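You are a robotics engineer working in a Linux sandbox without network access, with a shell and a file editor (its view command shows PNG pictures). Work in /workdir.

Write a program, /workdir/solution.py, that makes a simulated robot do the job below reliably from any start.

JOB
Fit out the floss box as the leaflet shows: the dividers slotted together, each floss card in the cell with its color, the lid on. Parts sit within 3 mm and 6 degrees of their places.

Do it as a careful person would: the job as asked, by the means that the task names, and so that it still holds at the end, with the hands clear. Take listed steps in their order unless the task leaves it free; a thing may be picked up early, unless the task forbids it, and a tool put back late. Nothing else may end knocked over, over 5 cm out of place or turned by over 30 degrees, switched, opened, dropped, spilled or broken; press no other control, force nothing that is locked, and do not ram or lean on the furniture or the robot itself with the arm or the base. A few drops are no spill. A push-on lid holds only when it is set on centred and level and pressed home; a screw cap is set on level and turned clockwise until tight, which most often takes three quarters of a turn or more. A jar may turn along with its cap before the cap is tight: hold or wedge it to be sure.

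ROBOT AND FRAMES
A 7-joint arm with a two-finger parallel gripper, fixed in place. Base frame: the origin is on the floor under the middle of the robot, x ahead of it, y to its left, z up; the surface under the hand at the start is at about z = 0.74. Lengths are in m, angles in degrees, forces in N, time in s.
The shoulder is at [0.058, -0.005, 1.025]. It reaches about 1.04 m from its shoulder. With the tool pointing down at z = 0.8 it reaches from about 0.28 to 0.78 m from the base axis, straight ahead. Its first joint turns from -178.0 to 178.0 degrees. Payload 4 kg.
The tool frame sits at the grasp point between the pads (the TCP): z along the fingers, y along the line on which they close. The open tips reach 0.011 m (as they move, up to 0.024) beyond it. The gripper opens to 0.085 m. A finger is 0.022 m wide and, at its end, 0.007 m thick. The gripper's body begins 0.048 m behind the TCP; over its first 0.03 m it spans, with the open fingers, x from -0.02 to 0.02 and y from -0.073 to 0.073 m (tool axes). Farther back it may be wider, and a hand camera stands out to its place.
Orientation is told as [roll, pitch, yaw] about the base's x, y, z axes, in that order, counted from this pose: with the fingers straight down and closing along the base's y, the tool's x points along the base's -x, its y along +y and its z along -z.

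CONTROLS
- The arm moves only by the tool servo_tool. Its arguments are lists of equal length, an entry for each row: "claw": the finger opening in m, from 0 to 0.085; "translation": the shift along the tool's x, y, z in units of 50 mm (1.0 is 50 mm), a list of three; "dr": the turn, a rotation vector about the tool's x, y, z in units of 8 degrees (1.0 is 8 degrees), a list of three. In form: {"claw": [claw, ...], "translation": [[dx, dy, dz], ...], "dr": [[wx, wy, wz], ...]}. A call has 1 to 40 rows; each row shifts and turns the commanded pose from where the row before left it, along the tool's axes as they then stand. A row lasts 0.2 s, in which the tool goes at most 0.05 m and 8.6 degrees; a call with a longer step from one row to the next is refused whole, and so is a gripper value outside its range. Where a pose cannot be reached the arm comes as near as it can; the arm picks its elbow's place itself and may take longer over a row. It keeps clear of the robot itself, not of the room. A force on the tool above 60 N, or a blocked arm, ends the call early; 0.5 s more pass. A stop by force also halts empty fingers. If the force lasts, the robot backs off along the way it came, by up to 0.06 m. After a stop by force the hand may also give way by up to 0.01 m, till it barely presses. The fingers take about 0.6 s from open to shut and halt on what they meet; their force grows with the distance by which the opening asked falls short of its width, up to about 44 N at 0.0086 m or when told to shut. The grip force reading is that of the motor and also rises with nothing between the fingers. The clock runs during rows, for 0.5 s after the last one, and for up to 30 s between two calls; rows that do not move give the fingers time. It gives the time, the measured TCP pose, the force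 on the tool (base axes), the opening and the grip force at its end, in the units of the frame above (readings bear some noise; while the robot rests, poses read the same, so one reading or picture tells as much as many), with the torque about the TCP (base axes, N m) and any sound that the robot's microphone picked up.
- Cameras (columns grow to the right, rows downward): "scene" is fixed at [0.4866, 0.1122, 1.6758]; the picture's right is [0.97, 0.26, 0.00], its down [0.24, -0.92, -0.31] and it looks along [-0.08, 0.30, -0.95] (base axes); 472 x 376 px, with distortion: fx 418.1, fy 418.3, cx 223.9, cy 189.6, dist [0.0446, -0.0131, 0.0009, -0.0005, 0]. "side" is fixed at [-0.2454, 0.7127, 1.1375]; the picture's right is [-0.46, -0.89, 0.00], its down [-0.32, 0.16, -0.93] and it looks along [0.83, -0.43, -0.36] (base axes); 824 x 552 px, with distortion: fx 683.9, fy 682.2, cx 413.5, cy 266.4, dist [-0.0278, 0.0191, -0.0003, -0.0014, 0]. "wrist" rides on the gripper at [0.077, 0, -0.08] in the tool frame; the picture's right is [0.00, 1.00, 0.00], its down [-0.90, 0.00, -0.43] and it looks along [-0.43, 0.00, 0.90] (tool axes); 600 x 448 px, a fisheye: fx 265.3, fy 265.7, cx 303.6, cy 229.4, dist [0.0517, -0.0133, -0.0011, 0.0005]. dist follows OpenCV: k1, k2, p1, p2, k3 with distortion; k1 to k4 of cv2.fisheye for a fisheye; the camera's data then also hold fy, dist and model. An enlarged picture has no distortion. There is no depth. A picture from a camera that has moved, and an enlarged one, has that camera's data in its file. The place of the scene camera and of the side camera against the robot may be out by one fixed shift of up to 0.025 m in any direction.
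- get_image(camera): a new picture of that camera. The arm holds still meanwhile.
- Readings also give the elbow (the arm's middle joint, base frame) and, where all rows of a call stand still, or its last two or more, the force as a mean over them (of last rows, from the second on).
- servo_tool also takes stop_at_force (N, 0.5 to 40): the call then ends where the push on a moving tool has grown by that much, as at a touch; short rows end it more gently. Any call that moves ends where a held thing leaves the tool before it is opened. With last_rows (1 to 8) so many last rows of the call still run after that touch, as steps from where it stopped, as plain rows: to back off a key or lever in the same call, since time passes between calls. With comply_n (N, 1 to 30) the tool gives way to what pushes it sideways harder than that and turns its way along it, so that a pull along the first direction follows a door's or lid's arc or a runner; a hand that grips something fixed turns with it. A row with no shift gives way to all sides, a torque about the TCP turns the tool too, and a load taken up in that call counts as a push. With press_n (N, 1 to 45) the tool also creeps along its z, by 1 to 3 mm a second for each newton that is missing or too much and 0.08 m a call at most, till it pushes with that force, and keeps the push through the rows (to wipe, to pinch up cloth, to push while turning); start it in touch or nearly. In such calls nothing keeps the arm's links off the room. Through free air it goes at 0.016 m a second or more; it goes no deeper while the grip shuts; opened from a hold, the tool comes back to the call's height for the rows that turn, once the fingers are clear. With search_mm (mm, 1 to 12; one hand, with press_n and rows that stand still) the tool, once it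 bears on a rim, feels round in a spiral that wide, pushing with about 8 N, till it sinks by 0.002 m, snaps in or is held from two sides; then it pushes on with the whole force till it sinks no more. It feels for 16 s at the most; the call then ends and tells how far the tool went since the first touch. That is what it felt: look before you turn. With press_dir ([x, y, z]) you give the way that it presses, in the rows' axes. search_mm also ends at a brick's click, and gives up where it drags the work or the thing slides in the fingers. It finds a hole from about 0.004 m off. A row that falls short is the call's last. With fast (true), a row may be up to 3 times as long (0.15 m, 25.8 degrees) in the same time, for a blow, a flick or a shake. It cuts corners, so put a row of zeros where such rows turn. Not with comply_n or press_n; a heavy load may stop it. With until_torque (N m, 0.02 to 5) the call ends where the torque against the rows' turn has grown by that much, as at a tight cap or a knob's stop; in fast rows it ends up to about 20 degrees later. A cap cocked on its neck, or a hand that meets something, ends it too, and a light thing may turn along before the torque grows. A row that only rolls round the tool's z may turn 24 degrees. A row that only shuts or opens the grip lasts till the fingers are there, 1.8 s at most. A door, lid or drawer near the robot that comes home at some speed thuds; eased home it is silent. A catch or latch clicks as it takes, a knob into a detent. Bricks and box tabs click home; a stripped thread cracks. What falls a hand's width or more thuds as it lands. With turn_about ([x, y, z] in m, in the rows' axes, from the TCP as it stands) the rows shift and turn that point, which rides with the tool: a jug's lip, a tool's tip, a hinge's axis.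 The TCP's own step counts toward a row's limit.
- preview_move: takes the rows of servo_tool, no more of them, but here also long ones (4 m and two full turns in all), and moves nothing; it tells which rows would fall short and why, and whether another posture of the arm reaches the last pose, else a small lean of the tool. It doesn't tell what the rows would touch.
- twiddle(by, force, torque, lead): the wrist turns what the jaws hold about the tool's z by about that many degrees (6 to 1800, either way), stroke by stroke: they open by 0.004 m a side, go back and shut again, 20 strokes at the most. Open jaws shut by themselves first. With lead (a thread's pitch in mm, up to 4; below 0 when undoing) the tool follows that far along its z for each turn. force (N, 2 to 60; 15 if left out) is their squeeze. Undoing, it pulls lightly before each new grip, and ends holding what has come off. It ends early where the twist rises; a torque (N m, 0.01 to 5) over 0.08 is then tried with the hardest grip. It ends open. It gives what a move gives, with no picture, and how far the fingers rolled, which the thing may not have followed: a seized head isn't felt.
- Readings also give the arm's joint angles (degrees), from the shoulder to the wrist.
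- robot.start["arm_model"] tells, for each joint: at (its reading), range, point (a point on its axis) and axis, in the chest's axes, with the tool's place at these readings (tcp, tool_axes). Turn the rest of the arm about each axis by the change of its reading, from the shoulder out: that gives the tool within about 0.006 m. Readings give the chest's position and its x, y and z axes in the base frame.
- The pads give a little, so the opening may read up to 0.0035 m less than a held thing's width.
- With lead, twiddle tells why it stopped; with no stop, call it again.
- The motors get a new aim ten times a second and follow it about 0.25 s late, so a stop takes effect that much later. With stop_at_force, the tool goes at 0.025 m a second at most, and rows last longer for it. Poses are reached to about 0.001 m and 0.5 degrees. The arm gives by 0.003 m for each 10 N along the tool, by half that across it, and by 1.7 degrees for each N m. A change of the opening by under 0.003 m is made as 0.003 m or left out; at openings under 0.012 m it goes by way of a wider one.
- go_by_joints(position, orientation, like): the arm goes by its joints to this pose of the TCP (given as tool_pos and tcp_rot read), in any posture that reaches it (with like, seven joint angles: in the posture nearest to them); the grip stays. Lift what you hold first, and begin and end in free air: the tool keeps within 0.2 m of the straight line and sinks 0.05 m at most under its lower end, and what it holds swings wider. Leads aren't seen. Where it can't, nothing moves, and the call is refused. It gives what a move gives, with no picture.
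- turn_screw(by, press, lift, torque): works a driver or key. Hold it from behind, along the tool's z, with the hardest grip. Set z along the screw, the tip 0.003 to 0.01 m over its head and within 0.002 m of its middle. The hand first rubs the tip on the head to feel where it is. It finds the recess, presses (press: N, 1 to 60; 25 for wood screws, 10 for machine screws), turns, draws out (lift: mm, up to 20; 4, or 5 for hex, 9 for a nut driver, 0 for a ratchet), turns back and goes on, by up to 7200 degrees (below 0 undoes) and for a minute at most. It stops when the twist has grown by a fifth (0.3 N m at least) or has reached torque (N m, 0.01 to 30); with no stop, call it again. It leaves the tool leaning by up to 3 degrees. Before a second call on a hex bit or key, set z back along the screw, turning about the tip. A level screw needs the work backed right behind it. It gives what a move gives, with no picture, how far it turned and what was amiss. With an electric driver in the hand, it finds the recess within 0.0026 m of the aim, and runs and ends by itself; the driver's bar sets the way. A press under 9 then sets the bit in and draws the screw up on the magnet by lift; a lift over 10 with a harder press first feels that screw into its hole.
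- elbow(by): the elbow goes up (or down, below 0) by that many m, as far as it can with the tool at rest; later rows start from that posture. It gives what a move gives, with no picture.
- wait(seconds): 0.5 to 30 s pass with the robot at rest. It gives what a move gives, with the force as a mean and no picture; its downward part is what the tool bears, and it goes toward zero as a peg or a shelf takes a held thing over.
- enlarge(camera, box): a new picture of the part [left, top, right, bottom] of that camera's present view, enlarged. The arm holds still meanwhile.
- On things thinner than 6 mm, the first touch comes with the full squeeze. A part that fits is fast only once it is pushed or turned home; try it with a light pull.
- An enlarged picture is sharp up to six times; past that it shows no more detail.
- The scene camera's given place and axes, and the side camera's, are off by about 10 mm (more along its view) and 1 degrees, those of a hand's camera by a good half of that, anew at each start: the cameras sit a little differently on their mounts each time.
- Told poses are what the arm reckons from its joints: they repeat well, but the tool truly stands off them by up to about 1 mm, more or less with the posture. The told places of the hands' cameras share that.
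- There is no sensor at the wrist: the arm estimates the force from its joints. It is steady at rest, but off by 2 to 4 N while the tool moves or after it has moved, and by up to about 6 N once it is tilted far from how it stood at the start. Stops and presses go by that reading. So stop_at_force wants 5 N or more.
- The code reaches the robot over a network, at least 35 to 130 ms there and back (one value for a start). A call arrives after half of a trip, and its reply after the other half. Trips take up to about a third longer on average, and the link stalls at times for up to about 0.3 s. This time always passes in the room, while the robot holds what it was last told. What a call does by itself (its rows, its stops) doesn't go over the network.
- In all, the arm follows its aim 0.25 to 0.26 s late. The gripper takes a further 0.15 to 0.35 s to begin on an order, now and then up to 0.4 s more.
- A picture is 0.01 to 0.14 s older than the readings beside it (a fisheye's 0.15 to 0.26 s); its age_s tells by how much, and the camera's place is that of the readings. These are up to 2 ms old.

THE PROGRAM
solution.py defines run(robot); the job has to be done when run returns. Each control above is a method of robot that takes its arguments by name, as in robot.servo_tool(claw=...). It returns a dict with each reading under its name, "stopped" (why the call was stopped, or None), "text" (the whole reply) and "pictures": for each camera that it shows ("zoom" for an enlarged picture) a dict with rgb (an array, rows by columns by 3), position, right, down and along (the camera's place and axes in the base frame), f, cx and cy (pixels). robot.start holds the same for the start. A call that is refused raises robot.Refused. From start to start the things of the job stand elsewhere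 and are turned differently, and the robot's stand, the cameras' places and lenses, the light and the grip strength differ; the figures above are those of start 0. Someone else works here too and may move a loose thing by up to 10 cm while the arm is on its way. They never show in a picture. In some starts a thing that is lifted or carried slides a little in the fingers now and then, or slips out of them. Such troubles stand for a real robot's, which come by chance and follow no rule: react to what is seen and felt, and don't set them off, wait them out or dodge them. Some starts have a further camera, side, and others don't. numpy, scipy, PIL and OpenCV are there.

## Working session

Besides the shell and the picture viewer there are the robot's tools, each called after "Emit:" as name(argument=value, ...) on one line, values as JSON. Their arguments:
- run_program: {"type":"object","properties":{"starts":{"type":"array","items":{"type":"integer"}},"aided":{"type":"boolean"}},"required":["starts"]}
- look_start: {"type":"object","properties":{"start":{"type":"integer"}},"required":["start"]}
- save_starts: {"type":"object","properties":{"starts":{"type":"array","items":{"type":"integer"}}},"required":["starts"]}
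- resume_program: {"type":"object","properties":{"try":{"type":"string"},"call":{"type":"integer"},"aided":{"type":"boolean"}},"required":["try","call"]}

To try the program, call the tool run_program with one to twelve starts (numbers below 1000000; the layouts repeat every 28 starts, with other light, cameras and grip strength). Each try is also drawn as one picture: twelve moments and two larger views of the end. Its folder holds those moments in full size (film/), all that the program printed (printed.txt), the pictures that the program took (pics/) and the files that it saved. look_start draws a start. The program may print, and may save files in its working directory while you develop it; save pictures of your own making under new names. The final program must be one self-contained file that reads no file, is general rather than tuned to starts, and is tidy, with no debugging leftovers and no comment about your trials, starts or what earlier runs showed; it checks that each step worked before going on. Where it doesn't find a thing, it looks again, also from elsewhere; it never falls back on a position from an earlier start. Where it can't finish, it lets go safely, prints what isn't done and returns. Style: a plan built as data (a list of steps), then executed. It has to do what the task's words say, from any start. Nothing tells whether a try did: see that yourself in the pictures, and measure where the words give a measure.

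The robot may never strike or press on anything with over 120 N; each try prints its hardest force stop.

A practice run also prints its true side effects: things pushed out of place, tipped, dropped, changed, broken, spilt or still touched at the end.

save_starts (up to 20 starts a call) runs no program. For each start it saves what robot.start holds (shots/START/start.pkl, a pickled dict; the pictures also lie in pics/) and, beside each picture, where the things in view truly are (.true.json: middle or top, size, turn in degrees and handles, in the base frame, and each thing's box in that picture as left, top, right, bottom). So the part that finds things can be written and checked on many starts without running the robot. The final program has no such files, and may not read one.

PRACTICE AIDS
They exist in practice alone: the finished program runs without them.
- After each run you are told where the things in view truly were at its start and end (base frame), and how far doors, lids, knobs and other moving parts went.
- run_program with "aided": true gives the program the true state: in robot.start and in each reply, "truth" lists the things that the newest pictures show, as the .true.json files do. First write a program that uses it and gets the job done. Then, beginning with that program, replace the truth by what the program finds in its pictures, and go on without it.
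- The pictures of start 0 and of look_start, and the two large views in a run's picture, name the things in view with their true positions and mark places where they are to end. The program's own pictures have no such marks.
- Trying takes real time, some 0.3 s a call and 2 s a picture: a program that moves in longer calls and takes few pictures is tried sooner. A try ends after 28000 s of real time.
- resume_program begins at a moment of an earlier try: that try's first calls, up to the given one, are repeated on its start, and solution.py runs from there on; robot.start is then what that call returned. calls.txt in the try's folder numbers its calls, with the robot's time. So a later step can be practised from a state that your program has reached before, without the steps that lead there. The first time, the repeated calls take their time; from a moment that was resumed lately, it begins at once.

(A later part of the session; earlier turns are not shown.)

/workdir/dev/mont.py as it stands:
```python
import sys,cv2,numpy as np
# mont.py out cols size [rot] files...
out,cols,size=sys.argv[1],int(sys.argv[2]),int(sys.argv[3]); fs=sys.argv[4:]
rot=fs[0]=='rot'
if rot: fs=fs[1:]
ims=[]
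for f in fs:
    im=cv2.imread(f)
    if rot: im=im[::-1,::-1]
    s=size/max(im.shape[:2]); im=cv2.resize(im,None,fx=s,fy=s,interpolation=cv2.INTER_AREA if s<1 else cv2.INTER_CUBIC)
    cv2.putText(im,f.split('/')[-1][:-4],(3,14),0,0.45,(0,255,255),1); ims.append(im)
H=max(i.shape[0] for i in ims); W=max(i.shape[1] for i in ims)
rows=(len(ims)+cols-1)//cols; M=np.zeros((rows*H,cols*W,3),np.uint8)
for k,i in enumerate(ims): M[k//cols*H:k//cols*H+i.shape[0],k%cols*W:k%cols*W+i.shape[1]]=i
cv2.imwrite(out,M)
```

```bash
cd /workdir; cat runs/006_start0/printed.txt | cut -c1-200 | head -42; python3 dev/mont.py dev/a.png 3 600 runs/006_start0/{box_top,box_a,box_b,card_a,card_b,card_top}.png;  python3 dev/mont.py dev/b.png 3 600 runs/006_start0/{div_top,div_b,comb_top,comb_a,div_a,lid_a}.png
```

```text
move [0.5397 0.0598 1.005 ] [ 0.   0.  -0.1] -> [0.5397, 0.0599, 1.005] [0.0, 0.0, -0.1] [-0.1, -0.2, -0.1] 0.0852 None [-23.6, 35.5, -54.2, 79.5, 28.7, 79.3, 149.2] []
move [0.4947 0.4387 0.9   ] [ 0.  25.4 45. ] -> [0.4981, 0.3957, 0.9112] [-0.9, 22.3, 39.5] [0.2, -0.7, 0.2] 0.0852 None [40.2, 70.5, -16.0, 14.8, 14.1, 117.6, 175.2] []
move [0.4947 0.4387 0.8727] [ 0.  25.4 45. ] -> [0.4961, 0.4011, 0.9045] [-0.9, 22.3, 40.5] [0.1, -0.5, -0.6] 0.0852 None [40.8, 71.1, -16.0, 14.5, 14.3, 117.2, 175.6] []
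box_top [256, 167, 413, 323] 3.54 times; it has an f, cx and cy of its own 940.2 176.3 237.1 (600, 600, 3)
move [0.4961 0.4011 0.9045] [-0.9 22.3 40.5] -> [0.4959, 0.401, 0.904] [-0.9, 22.3, 40.5] [0.4, -0.5, -0.4] 0.0852 None [40.8, 71.1, -16.0, 14.6, 14.3, 117.1, 175.6] []
move [0.4519 0.3959 0.9   ] [ 0.  -9.6 45. ] -> [0.4517, 0.3962, 0.9] [0.1, -9.7, 45.2] [-0.8, 0.4, 1.0] 0.0852 None [23.5, 40.1, -37.0, 86.5, 30.2, 53.1, 156.7] []
move [0.4519 0.3959 0.8557] [ 0.  -9.6 45. ] -> [0.4517, 0.3954, 0.855] [0.0, -9.6, 45.1] [-0.8, 1.0, 1.8] 0.0852 None [24.7, 43.3, -34.7, 89.6, 33.2, 47.3, 153.9] []
box_a [206, 130, 404, 328] 2.79 times; it has an f, cx and cy of its own 739.1 295.3 301.0 (600, 600, 3)
move [0.4517 0.3954 0.9   ] [ 0.  -9.6 45.1] -> [0.4518, 0.3959, 0.9011] [0.0, -9.7, 45.1] [-2.0, -0.4, 1.3] 0.0852 None [23.3, 40.1, -37.4, 86.4, 30.6, 53.5, 156.3] []
move [0.4881 0.3959 0.9   ] [  0.   -9.6 135. ] -> [0.469, 0.3955, 0.9] [0.1, -9.4, 86.5] [-1.5, -0.9, 0.1] 0.0852 None [10.2, 84.3, -113.2, 79.7, 89.0, 104.4, 175.3] []
move [0.4881 0.3959 0.8557] [  0.   -9.6 135. ] -> [0.4688, 0.3956, 0.8997] [0.0, -9.3, 86.6] [-1.4, -0.8, 0.1] 0.0852 None [10.2, 84.2, -113.1, 79.7, 89.0, 104.4, 175.3] []
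box_b [220, 109, 389, 278] 3.24 times; it has an f, cx and cy of its own 858.6 296.6 431.7 (600, 600, 3)
move [0.4688 0.3956 0.9   ] [ 0.  -9.3 86.6] -> [0.4688, 0.3955, 0.8997] [0.0, -9.3, 86.5] [-1.5, -0.9, 0.1] 0.0852 None [10.2, 84.2, -113.1, 79.7, 89.0, 104.4, 175.3] []
move [0.365 0.441 0.9  ] [  0.  -24.6 135. ] -> [0.4675, 0.3954, 0.8997] [0.0, -9.4, 86.6] [-0.9, -1.2, 0.7] 0.0852 None [10.9, 85.6, -115.4, 80.0, 90.9, 106.5, 175.0] []
move [0.365  0.441  0.8513] [  0.  -24.6 135. ] -> [0.4677, 0.3953, 0.8997] [0.0, -9.4, 86.5] [-1.0, -1.1, 0.3] 0.0852 None [10.9, 85.6, -115.4, 80.0, 90.9, 106.4, 175.0] []
card_a [405, 212, 470, 277] 7.13 times; it has an f, cx and cy of its own 1892.9 -756.0 176.1 (600, 600, 3)
move [0.4677 0.3953 0.9   ] [ 0.  -9.4 86.5] -> [0.4677, 0.3953, 0.8997] [0.0, -9.4, 86.5] [-1.1, -1.2, 0.4] 0.0852 None [10.9, 85.6, -115.4, 80.0, 90.9, 106.4, 175.0] []
move [0.3155 0.4515 0.9   ] [  0.  -14.6  45. ] -> [0.3156, 0.451, 0.9009] [0.2, -14.6, 44.8] [1.3, -0.9, 0.1] 0.0852 None [21.1, 55.8, -80.3, 99.0, 71.1, 71.9, 107.8] []
move [0.3155 0.4515 0.8574] [  0.  -14.6  45. ] -> [0.315, 0.4513, 0.858] [0.3, -14.5, 45.4] [-0.5, 0.3, 2.7] 0.0852 None [22.1, 58.9, -76.5, 101.8, 75.5, 67.8, 105.0] []
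card_b [255, 180, 352, 277] 6.07 times; it has an f, cx and cy of its own 1610.9 300.6 305.5 (600, 600, 3)
move [0.315  0.4513 0.9   ] [  0.3 -14.5  45.4] -> [0.3158, 0.4517, 0.9005] [0.3, -14.5, 45.4] [-0.2, -0.7, -0.3] 0.0852 None [21.0, 56.0, -80.4, 98.9, 71.0, 71.7, 108.6] []
move [0.3598 0.4958 0.9   ] [ 0.  25.4 45. ] -> [0.3595, 0.4955, 0.8993] [0.0, 25.4, 44.9] [0.2, 0.1, -0.9] 0.0852 None [51.1, 72.5, -41.8, 18.2, 30.9, 117.6, 159.3] []
move [0.3598 0.4958 0.8547] [ 0.  25.4 45. ] -> [0.3595, 0.4953, 0.8542] [0.0, 25.4, 44.8] [-0.8, -0.3, -0.8] 0.0852 None [49.3, 73.9, -41.8, 24.9, 30.6, 110.8, 157.8] []
card_top [256, 180, 353, 278] 6.01 times; it has an f, cx and cy of its own 1594.8 294.2 302.1 (600, 600, 3)
move [0.3595 0.4953 0.9   ] [-0.  25.4 44.8] -> [0.3595, 0.4955, 0.9007] [0.0, 25.3, 44.9] [0.6, 0.5, -2.0] 0.0852 None [51.7, 71.9, -36.2, 18.1, 26.0, 117.3, 160.3] []
move [0.5238 0.2898 0.9   ] [ 0.  25.4 45. ] -> [0.5245, 0.29, 0.9004] [-0.2, 25.4, 44.8] [-0.3, 0.4, -0.9] 0.0852 None [22.9, 66.7, -47.1, 37.3, 40.6, 111.7, 175.2] []
move [0.5238 0.2898 0.8637] [ 0.  25.4 45. ] -> [0.5233, 0.2899, 0.8636] [-0.3, 25.4, 44.8] [-0.6, 0.6, 1.4] 0.0852 None [22.1, 68.4, -46.6, 41.1, 40.6, 107.1, 173.8] []
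div_top [225, 150, 384, 308] 3.58 times; it has an f, cx and cy of its own 950.7 296.3 301.4 (600, 600, 3)
move [0.5233 0.2899 0.9   ] [-0.3 25.4 44.8] -> [0.5232, 0.2902, 0.9008] [-0.1, 25.3, 45.4] [-0.5, 0.6, 0.4] 0.0852 None [22.9, 66.3, -46.7, 37.9, 40.0, 111.3, 175.6] []
move [0.4749 0.2409 0.9   ] [  0.  -14.6  45. ] -> [0.4746, 0.2413, 0.8996] [0.1, -14.5, 44.6] [0.7, -1.9, 1.7] 0.0852 None [-16.6, 47.0, -73.9, 106.3, 58.4, 55.0, 145.4] []
move [0.4749 0.2409 0.8641] [  0.  -14.6  45. ] -> [0.475, 0.2404, 0.8643] [0.2, -14.4, 45.0] [-0.8, -1.1, 0.9] 0.0852 None [-15.0, 49.5, -69.9, 108.7, 62.9, 51.0, 142.7] []
div_b [226, 150, 383, 308] 3.61 times; it has an f, cx and cy of its own 957.8 296.2 301.6 (600, 600, 3)
move [0.475  0.2404 0.9   ] [  0.2 -14.4  45. ] -> [0.475, 0.2404, 0.9005] [0.2, -14.4, 45.0] [-0.4, -1.4, 0.0] 0.0852 None [-16.9, 46.9, -73.9, 106.1, 57.9, 55.0, 146.5] []
move [0.6738 0.1398 0.9   ] [ 0.  25.4 45. ] -> [0.6164, 0.1693, 0.8996] [-0.3, 13.6, 45.1] [-1.8, -0.9, 0.5] 0.0852 None [0.4, 77.8, -97.4, 47.8, 85.0, 117.3, 175.3] []
move [0.6738 0.1398 0.8567] [ 0.  25.4 45. ] -> [0.6171, 0.1684, 0.8985] [-0.1, 14.0, 44.7] [-0.6, -1.1, 0.6] 0.0852 None [0.6, 77.9, -97.2, 47.0, 84.8, 117.4, 175.5] []
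comb_top [173, 156, 303, 286] 4.19 times; it has an f, cx and cy of its own 1111.3 602.5 339.8 (600, 600, 3)
move [0.6171 0.1684 0.9   ] [-0.1 14.  44.7] -> [0.6169, 0.1681, 0.8995] [-0.1, 14.0, 44.7] [-0.5, -1.2, 0.8] 0.0852 None [0.6, 77.8, -97.2, 47.0, 84.8, 117.5, 175.5] []
move [0.6844 0.0796 0.9   ] [  0.  -24.6 135. ] -> [0.6168, 0.1681, 0.8998] [-0.4, 13.5, 45.2] [1.1, -2.1, 0.7] 0.0852 None [0.2, 77.7, -97.3, 48.1, 84.8, 117.1, 175.4] []
move [0.6844 0.0796 0.8497] [  0.  -24.6 135. ] -> [0.6158, 0.168, 0.8998] [-0.4, 13.5, 45.1] [0.7, -1.6, 1.0] 0.0852 None [0.1, 77.7, -97.3, 48.4, 84.7, 117.1, 175.1] []
comb_a [174, 156, 303, 285] 4.23 times; it has an f, cx and cy of its own 1121.1 602.5 342.5 (600, 600, 3)
move [0.6158 0.168  0.9   ] [-0.4 13.5 45.1] -> [0.6158, 0.168, 0.8998] [-0.4, 13.6, 45.1] [0.7, -1.7, 1.2] 0.0852 None [0.1, 77.7, -97.3, 48.4, 84.7, 117.1, 175.1] []
move [0.6179 0.1461 0.9   ] [  0.  -19.6 135. ] -> [0.6146, 0.1675, 0.9] [-0.2, 12.9, 46.2] [0.7, -0.4, -0.7] 0.0852 None [-0.5, 78.4, -99.6, 49.9, 86.2, 117.6, 175.1] []
```

View /workdir/dev/a.png

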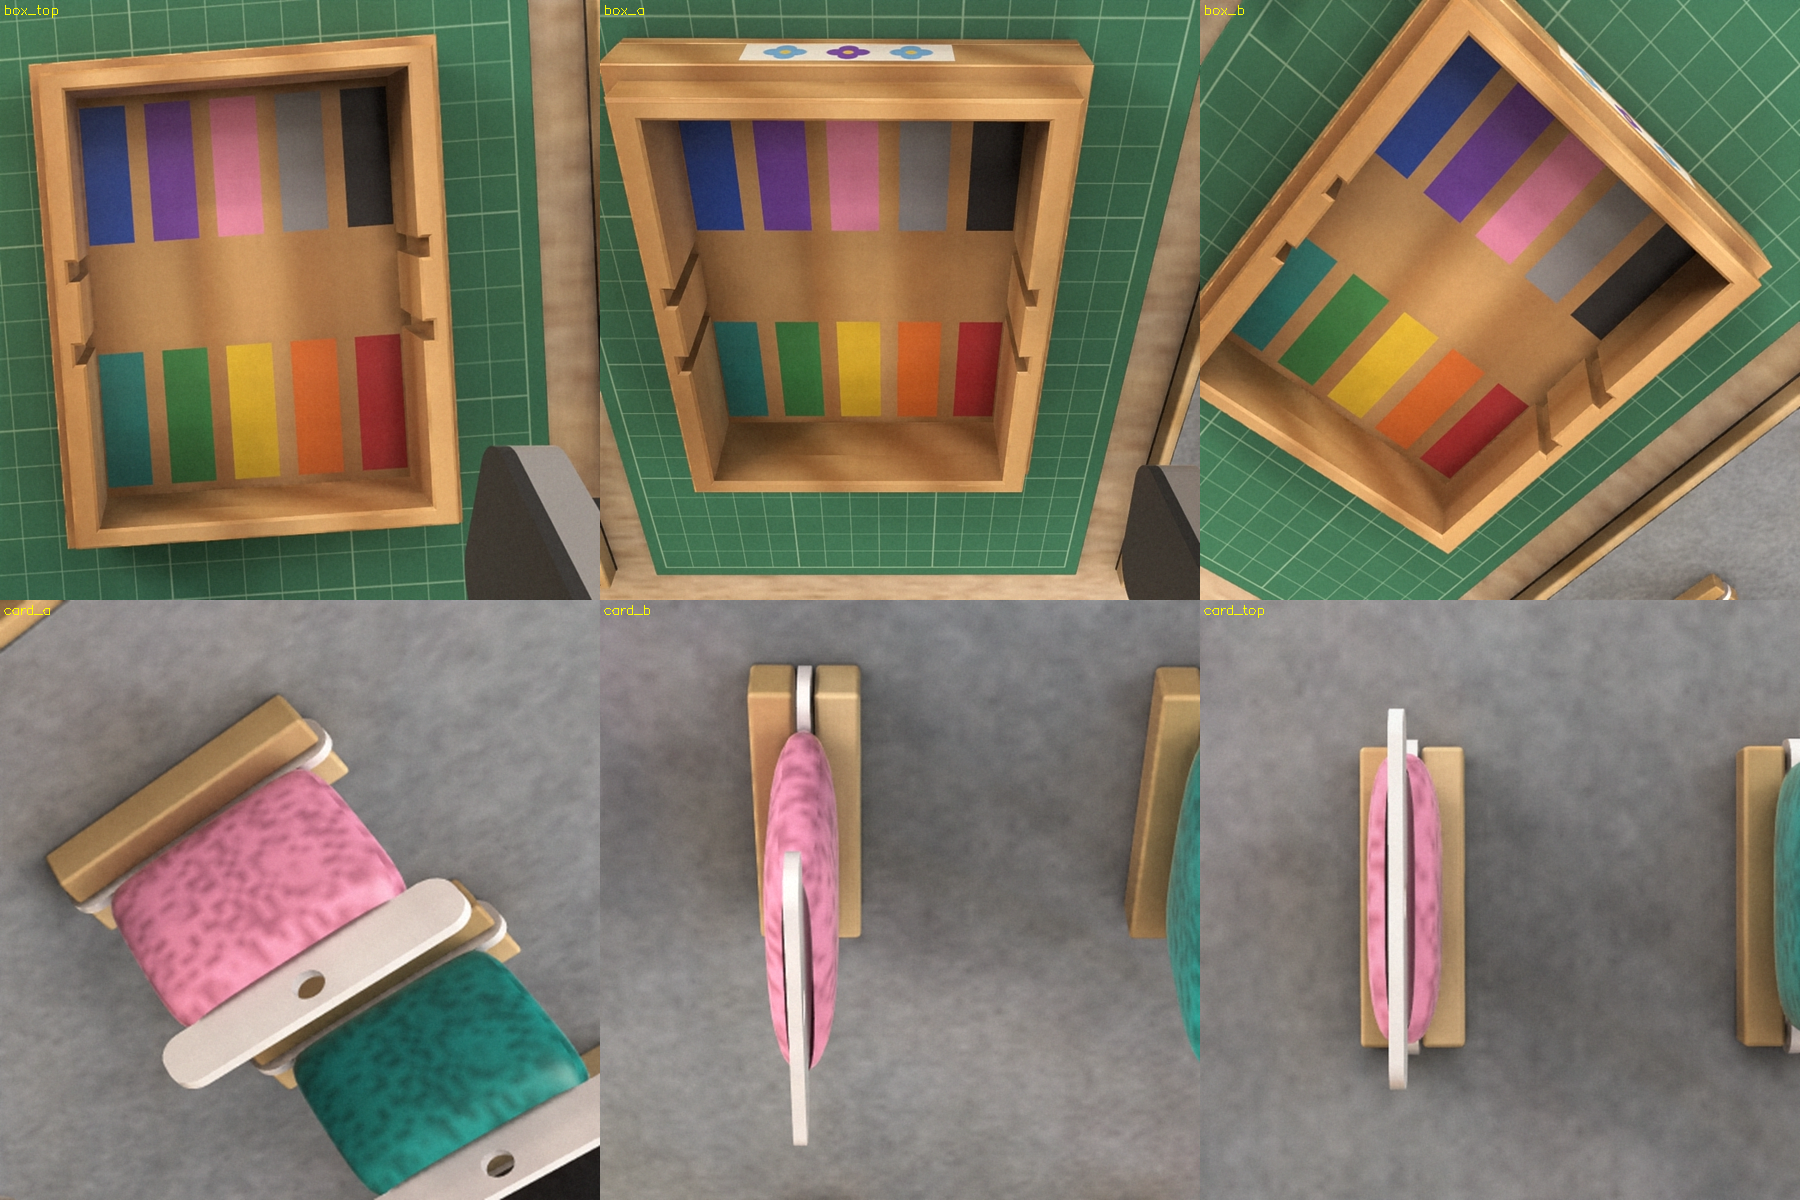

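View /workdir/dev/b.png

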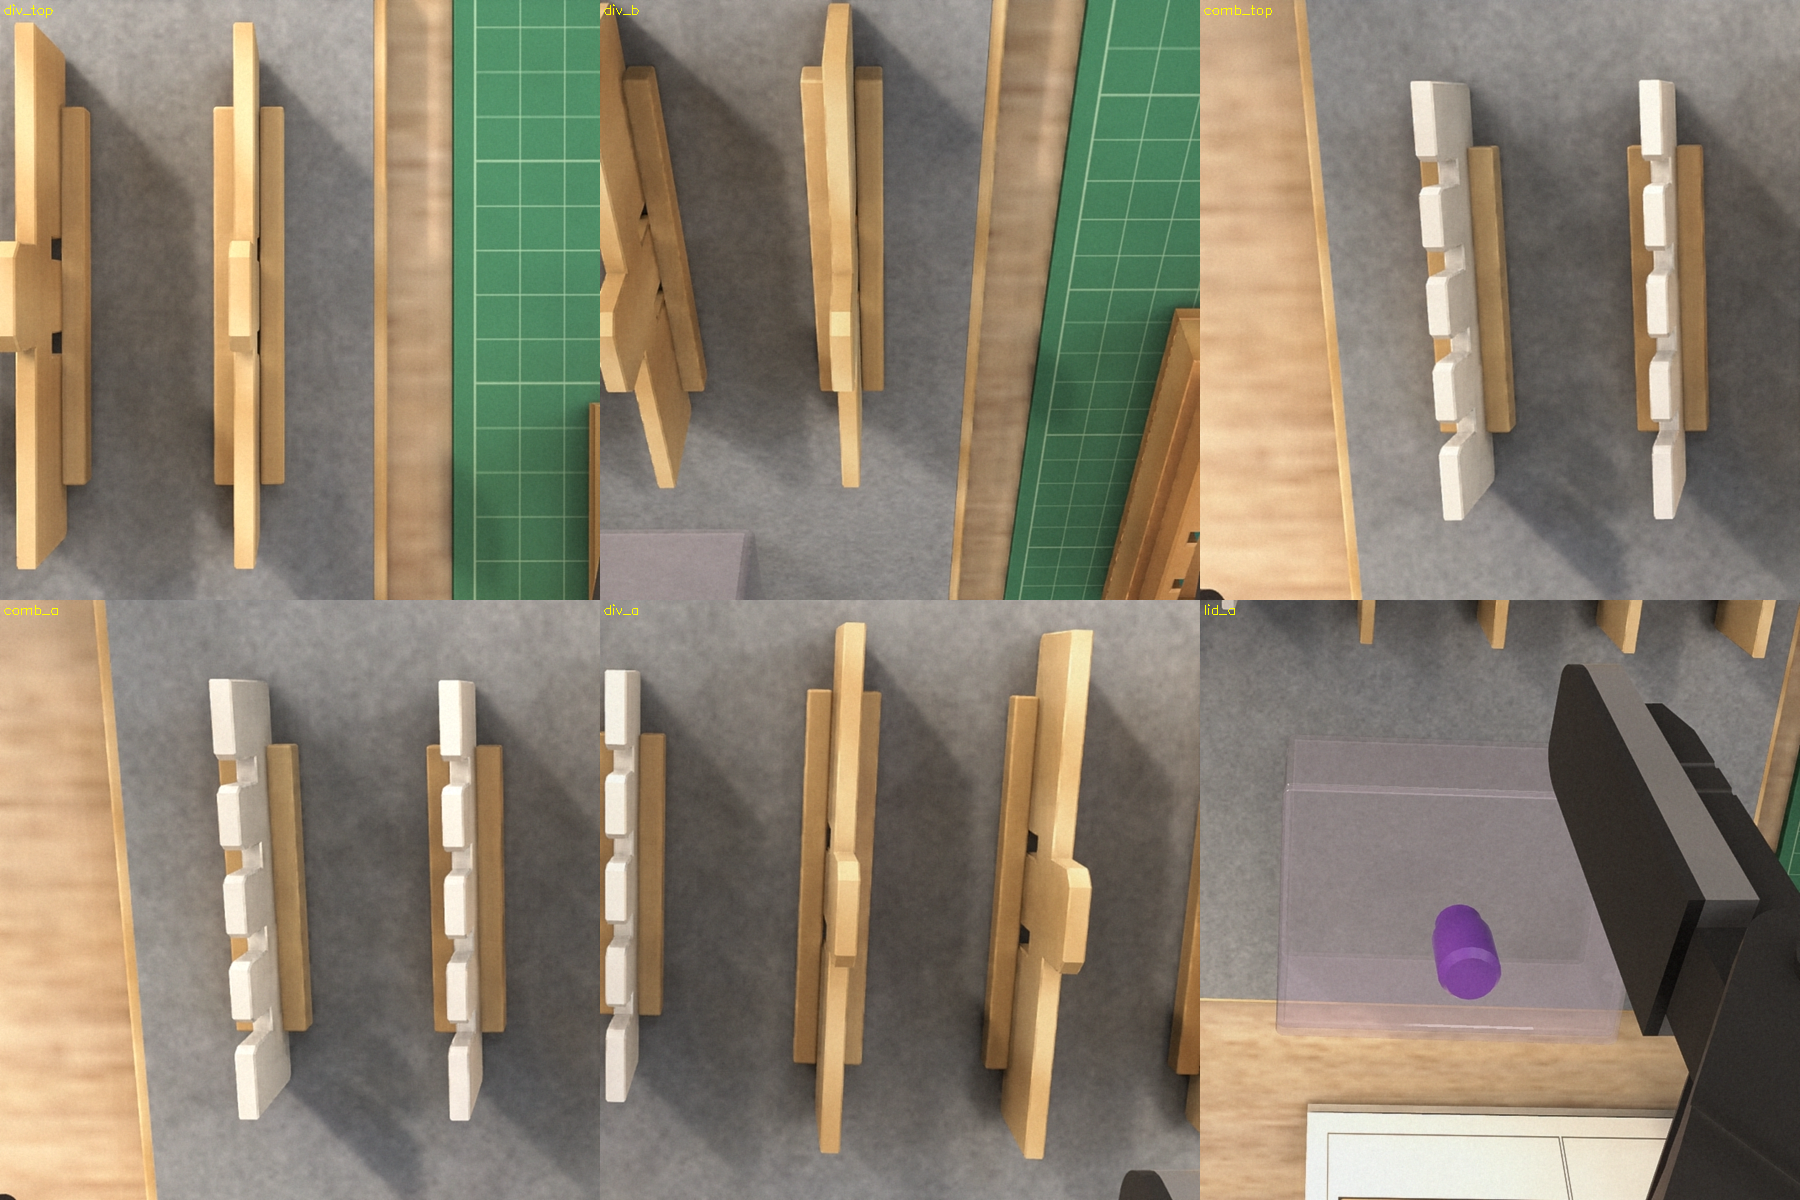

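```bash
cd /workdir; cat > dev/reach.py <<'E'
import json,glob,numpy as np
for i in range(28):
    th={}
    for f in glob.glob(f'shots/{i}/pics/*.true.json'):
        for t in json.load(open(f))['things']: th[(t['name'],tuple(t['centre']))]=t
    d=lambda n:[np.hypot(k[1][0]-0.06,k[1][1]) for k in th if k[0]==n]
    cs=np.array([k[1][:2] for k in th if k[0]=='floss card']); c=np.array([k[1][:2] for k in th if k[0]=='comb strip'])
    print(i,'cards %.3f-%.3f'%(min(d('floss card')),max(d('floss card'))),'comb %.3f'%max(d('comb strip')),'div %.3f'%min(d('tab divider')),'box %.3f'%d('floss box')[0], cs.mean(0).round(3), c[-1])
E
python3 dev/reach.py
cat > dev/base.py <<'E'
import numpy as np, cv2, pickle, math
from scipy.spatial.transform import Rotation as Rot
R0=np.diag([-1.,1.,-1.])
def rot_of(rpy): return Rot.from_euler('xyz',rpy,degrees=True).as_matrix()@R0
def rpy_of(R): return Rot.from_matrix(R@R0).as_euler('xyz',degrees=True)
class Arm:
    def __init__(s,robot):
        s.r=robot; s.last=robot.start; s.claw=0.085; s.cp=s.p; s.ca=np.array(s.last['tcp_rot'],float); s.log=open('log.txt','w')
    @property
    def p(s): return np.array(s.last['tool_pos'],float)
    @property
    def R(s): return rot_of(s.last['tcp_rot'])
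    def say(s,*a): print(*a,file=s.log,flush=True)
    def move(s,p=None,a=None,claw=None,step=0.045,hold=0,**kw):
        p=s.cp if p is None else np.array(p,float); a=s.ca if a is None else np.array(a,float)
        if claw is not None: s.claw=claw
        n=int(max(1,np.ceil(np.linalg.norm(p-s.cp)/step),np.ceil(np.linalg.norm(a-s.ca)/8)))
        T=[];D=[];Rc=rot_of(s.ca)
        for i in range(n):
            Rn=rot_of(s.ca+(a-s.ca)*(i+1)/n)
            T.append((Rc.T@(p-s.cp)/n/0.05).tolist()); D.append((np.degrees(Rot.from_matrix(Rc.T@Rn).as_rotvec())/8).tolist()); Rc=Rn
        T+=[[0,0,0]]*hold; D+=[[0,0,0]]*hold
        s.last=s.r.servo_tool(claw=[s.claw]*len(T),translation=T,dr=D,**kw); s.cp,s.ca=p,a
        s.say('move',np.round(p,4),np.round(a,1),'err',np.round((s.p-p)*1e3,1),np.round((np.array(s.last['tcp_rot'])-a+180)%360-180,1),s.last['wrist_force'],s.last['gripper_width'],s.last['stopped'],np.round(s.last['joint angles']).astype(int),s.last['time'])
        return s.last
    def save(s,rep,name): pickle.dump(rep,open(f'{name}.pkl','wb'))
def project(cam,P):
    P=np.atleast_2d(P)-cam['position']
    x,y,z=P@cam['right'],P@cam['down'],P@cam['along']
    fx=cam['f']; fy=cam.get('fy',fx); m=cam.get('model')
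    if m=='fisheye':
        r=np.hypot(x,y)+1e-12; t=np.arctan2(r,z); k=cam['dist']
        td=t*(1+k[0]*t**2+k[1]*t**4+k[2]*t**6+k[3]*t**8); u,v=x/r*td,y/r*td
    else:
        u,v=x/z,y/z
        if m=='radial':
            k1,k2,p1,p2,k3=cam['dist']; r2=u*u+v*v; g=1+k1*r2+k2*r2*r2+k3*r2**3
            u,v=u*g+2*p1*u*v+p2*(r2+2*u*u), v*g+p1*(r2+2*v*v)+2*p2*u*v
    return np.c_[fx*u+cam['cx'],fy*v+cam['cy']]
def wristcam(a):
    c=dict(a.r.start['pictures']['wrist']); R=rot_of(a.r.start['tcp_rot']); p=np.array(a.r.start['tool_pos'])
    for k in('right','down','along'): c[k]=a.R@R.T@c[k]
    c['position']=a.p+a.R@R.T@(c['position']-p); return c
def zoom(a,P,rad,name):
    c=wristcam(a); uv=project(c,P)[0]; d=np.linalg.norm(P-c['position']); h=rad/d*c['f']
    box=[int(max(0,uv[0]-h)),int(max(0,uv[1]-h)),int(min(600,uv[0]+h)),int(min(448,uv[1]+h))]
    r=a.r.enlarge(camera='wrist',box=box); z=r['pictures']['zoom']
    a.say(name,box,r['text'],z['f'],z['cx'],z['cy'],z['rgb'].shape,list(r))
    r['pose']=(a.p,a.R); a.save(r,name); cv2.imwrite(name+'.png',z['rgb'][:,:,::-1]); return r
def campose(P,yaw,tilt,dist):
    an=[0,-(tilt-25.4),yaw]; R=rot_of(an); al=R@np.array([-0.43,0,0.903]); c=P-al*dist
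    return c-R@np.array([0.077,0,-0.08]),an
def view(a,P,yaw,tilt,dist,rad,name):
    P=np.array(P); p,R=campose(P,yaw,tilt,dist)
    if a.cp[2]<0.87: a.move([a.cp[0],a.cp[1],0.87])
    a.move([p[0],p[1],max(0.87,p[2])],R); a.move(p,R,hold=2)
    zoom(a,P,rad,name)
E
cat dev/base.py > solution.py; cat >> solution.py <<'E'
def run(robot):
    a=Arm(robot)
    B=np.array([0.47,0.414,0.758])
    a.move([0.47,0.414,0.95],[0,0,-135])
    for k,(yaw,tilt,d) in enumerate([(-135,0,0.19),(-135,25.4,0.19),(-135,45,0.19),(-45,10,0.19),(-45,45,0.19),(20,25.4,0.19),(-225,10,0.19),(-225,45,0.19),(-180,25.4,0.26)]):
        view(a,B,yaw,tilt,d,0.075,f'box{k}')
    a.move([0.47,0.414,0.85],[0,0,-135])
    for ax in range(3):
        for s in (0.2,0.2,0.2,0.2,0.2,-0.2,-0.2,-0.2,-0.2,-0.2,1,-1,0):
            a.move(a.cp+np.eye(3)[ax]*s/1000)
    for s in (0.2,0.2,0.2,-0.2,-0.2,-0.2):
        a.move(a=a.ca+[0,0,s])
    for k in range(3):
        a.move(a.cp+[0,0,0.03]); a.move(a.cp-[0,0,0.03]); a.move(hold=3)
    for w in (0.02,0.012,0.0,0.006,0.0,0.009,0.004,0.012,0.008,0.0):
        a.move(claw=w); a.say(w,a.last['gripper_force'])
    r=robot.get_image(camera='wrist'); a.save(r,'closed')
    zoom(a,a.p,0.03,'fing0')
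    a.move(claw=0.02); zoom(a,a.p,0.03,'fing20')
E
```

```text
0 cards 0.545-0.702 comb 0.600 div 0.513 box 0.583 [0.314 0.566] [0.649 0.115]
1 cards 0.478-0.598 comb 0.662 div 0.528 box 0.601 [0.385 0.425] [ 0.721 -0.028]
2 cards 0.584-0.726 comb 0.677 div 0.582 box 0.635 [0.385 0.566] [0.728 0.11 ]
3 cards 0.594-0.746 comb 0.642 div 0.561 box 0.583 [0.35  0.602] [0.684 0.15 ]
4 cards 0.594-0.746 comb 0.642 div 0.557 box 0.597 [0.35  0.602] [0.685 0.146]
5 cards 0.530-0.662 comb 0.658 div 0.543 box 0.591 [0.385 0.496] [0.717 0.04 ]
6 cards 0.579-0.708 comb 0.700 div 0.591 box 0.597 [0.42  0.531] [0.755 0.08 ]
7 cards 0.500-0.660 comb 0.559 div 0.464 box 0.532 [0.279 0.534] [0.613 0.08 ]
8 cards 0.594-0.746 comb 0.642 div 0.561 box 0.633 [0.35  0.602] [0.684 0.15 ]
9 cards 0.530-0.662 comb 0.660 div 0.546 box 0.571 [0.385 0.496] [0.719 0.044]
10 cards 0.478-0.598 comb 0.660 div 0.525 box 0.553 [0.385 0.425] [ 0.719 -0.027]
11 cards 0.579-0.708 comb 0.700 div 0.591 box 0.683 [0.42  0.531] [0.755 0.08 ]
12 cards 0.561-0.726 comb 0.573 div 0.503 box 0.565 [0.279 0.602] [0.613 0.15 ]
13 cards 0.594-0.746 comb 0.642 div 0.561 box 0.665 [0.35  0.602] [0.684 0.15 ]
14 cards 0.579-0.708 comb 0.700 div 0.591 box 0.640 [0.42  0.531] [0.755 0.08 ]
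15 cards 0.478-0.598 comb 0.657 div 0.526 box 0.553 [0.385 0.425] [ 0.716 -0.037]
16 cards 0.545-0.702 comb 0.592 div 0.501 box 0.621 [0.314 0.566] [0.643 0.1  ]
17 cards 0.545-0.702 comb 0.600 div 0.513 box 0.554 [0.314 0.566] [0.649 0.115]
18 cards 0.486-0.634 comb 0.586 div 0.465 box 0.506 [0.314 0.496] [0.646 0.023]
19 cards 0.561-0.726 comb 0.573 div 0.503 box 0.548 [0.279 0.602] [0.613 0.15 ]
20 cards 0.545-0.702 comb 0.600 div 0.513 box 0.543 [0.314 0.566] [0.649 0.115]
21 cards 0.479-0.615 comb 0.624 div 0.500 box 0.577 [0.35 0.46] [0.684 0.009]
22 cards 0.594-0.746 comb 0.651 div 0.562 box 0.643 [0.35  0.602] [0.694 0.147]
23 cards 0.594-0.746 comb 0.654 div 0.574 box 0.678 [0.35  0.602] [0.696 0.154]
24 cards 0.584-0.726 comb 0.669 div 0.575 box 0.641 [0.385 0.566] [0.719 0.115]
25 cards 0.594-0.746 comb 0.642 div 0.561 box 0.620 [0.35  0.602] [0.684 0.15 ]
26 cards 0.584-0.726 comb 0.669 div 0.575 box 0.597 [0.385 0.566] [0.719 0.115]
27 cards 0.513-0.684 comb 0.536 div 0.453 box 0.536 [0.244 0.566] [0.585 0.107]
```

Emit:
run_program(starts=[0], aided=true)

```text
start 0: the program ran to its end; ended at 103 s after 105 calls; force stops 0; side effects: none; picture: runs/007_start0/film.png
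truly, at the start (base frame, m): floss box middle [0.47, 0.414, 0.758], turned -45.0 degrees; comb strip middle [0.619, 0.145, 0.762], turned 45.0 degrees; comb strip middle [0.649, 0.115, 0.762], turned 45.0 degrees; tab divider middle [0.499, 0.265, 0.769], turned -45.0 degrees; tab divider middle [0.529, 0.235, 0.769], turned -45.0 degrees; tab divider middle [0.558, 0.205, 0.769], turned -45.0 degrees; tab divider middle [0.588, 0.176, 0.769], turned -45.0 degrees; floss card middle [0.337, 0.604, 0.77], turned -45.0 degrees; floss card middle [0.237, 0.569, 0.77], turned -45.0 degrees; floss card middle [0.402, 0.538, 0.77], turned -45.0 degrees; floss card middle [0.272, 0.669, 0.77], turned -45.0 degrees; floss card middle [0.302, 0.504, 0.77], turned -45.0 degrees; floss card middle [0.27, 0.536, 0.77], turned -45.0 degrees; floss card middle [0.369, 0.571, 0.77], turned -45.0 degrees; floss card middle [0.335, 0.471, 0.77], turned -45.0 degrees; floss card middle [0.304, 0.636, 0.77], turned -45.0 degrees
truly, at the end (base frame, m): floss box middle [0.47, 0.414, 0.758], turned -45.0 degrees; comb strip middle [0.619, 0.145, 0.762], turned 45.0 degrees; comb strip middle [0.649, 0.115, 0.762], turned 45.0 degrees; tab divider middle [0.499, 0.265, 0.769], turned -45.0 degrees; tab divider middle [0.529, 0.235, 0.769], turned -45.0 degrees; tab divider middle [0.558, 0.205, 0.769], turned -45.0 degrees; tab divider middle [0.588, 0.176, 0.769], turned -45.0 degrees; floss card middle [0.337, 0.604, 0.77], turned -45.0 degrees; floss card middle [0.237, 0.569, 0.77], turned -45.0 degrees; floss card middle [0.402, 0.538, 0.77], turned -45.0 degrees; floss card middle [0.272, 0.669, 0.77], turned -45.0 degrees; floss card middle [0.302, 0.504, 0.77], turned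 -45.0 degrees; floss card middle [0.27, 0.536, 0.77], turned -45.0 degrees; floss card middle [0.369, 0.571, 0.77], turned -45.0 degrees; floss card middle [0.335, 0.471, 0.77], turned -45.0 degrees; floss card middle [0.304, 0.636, 0.77], turned -45.0 degrees
```

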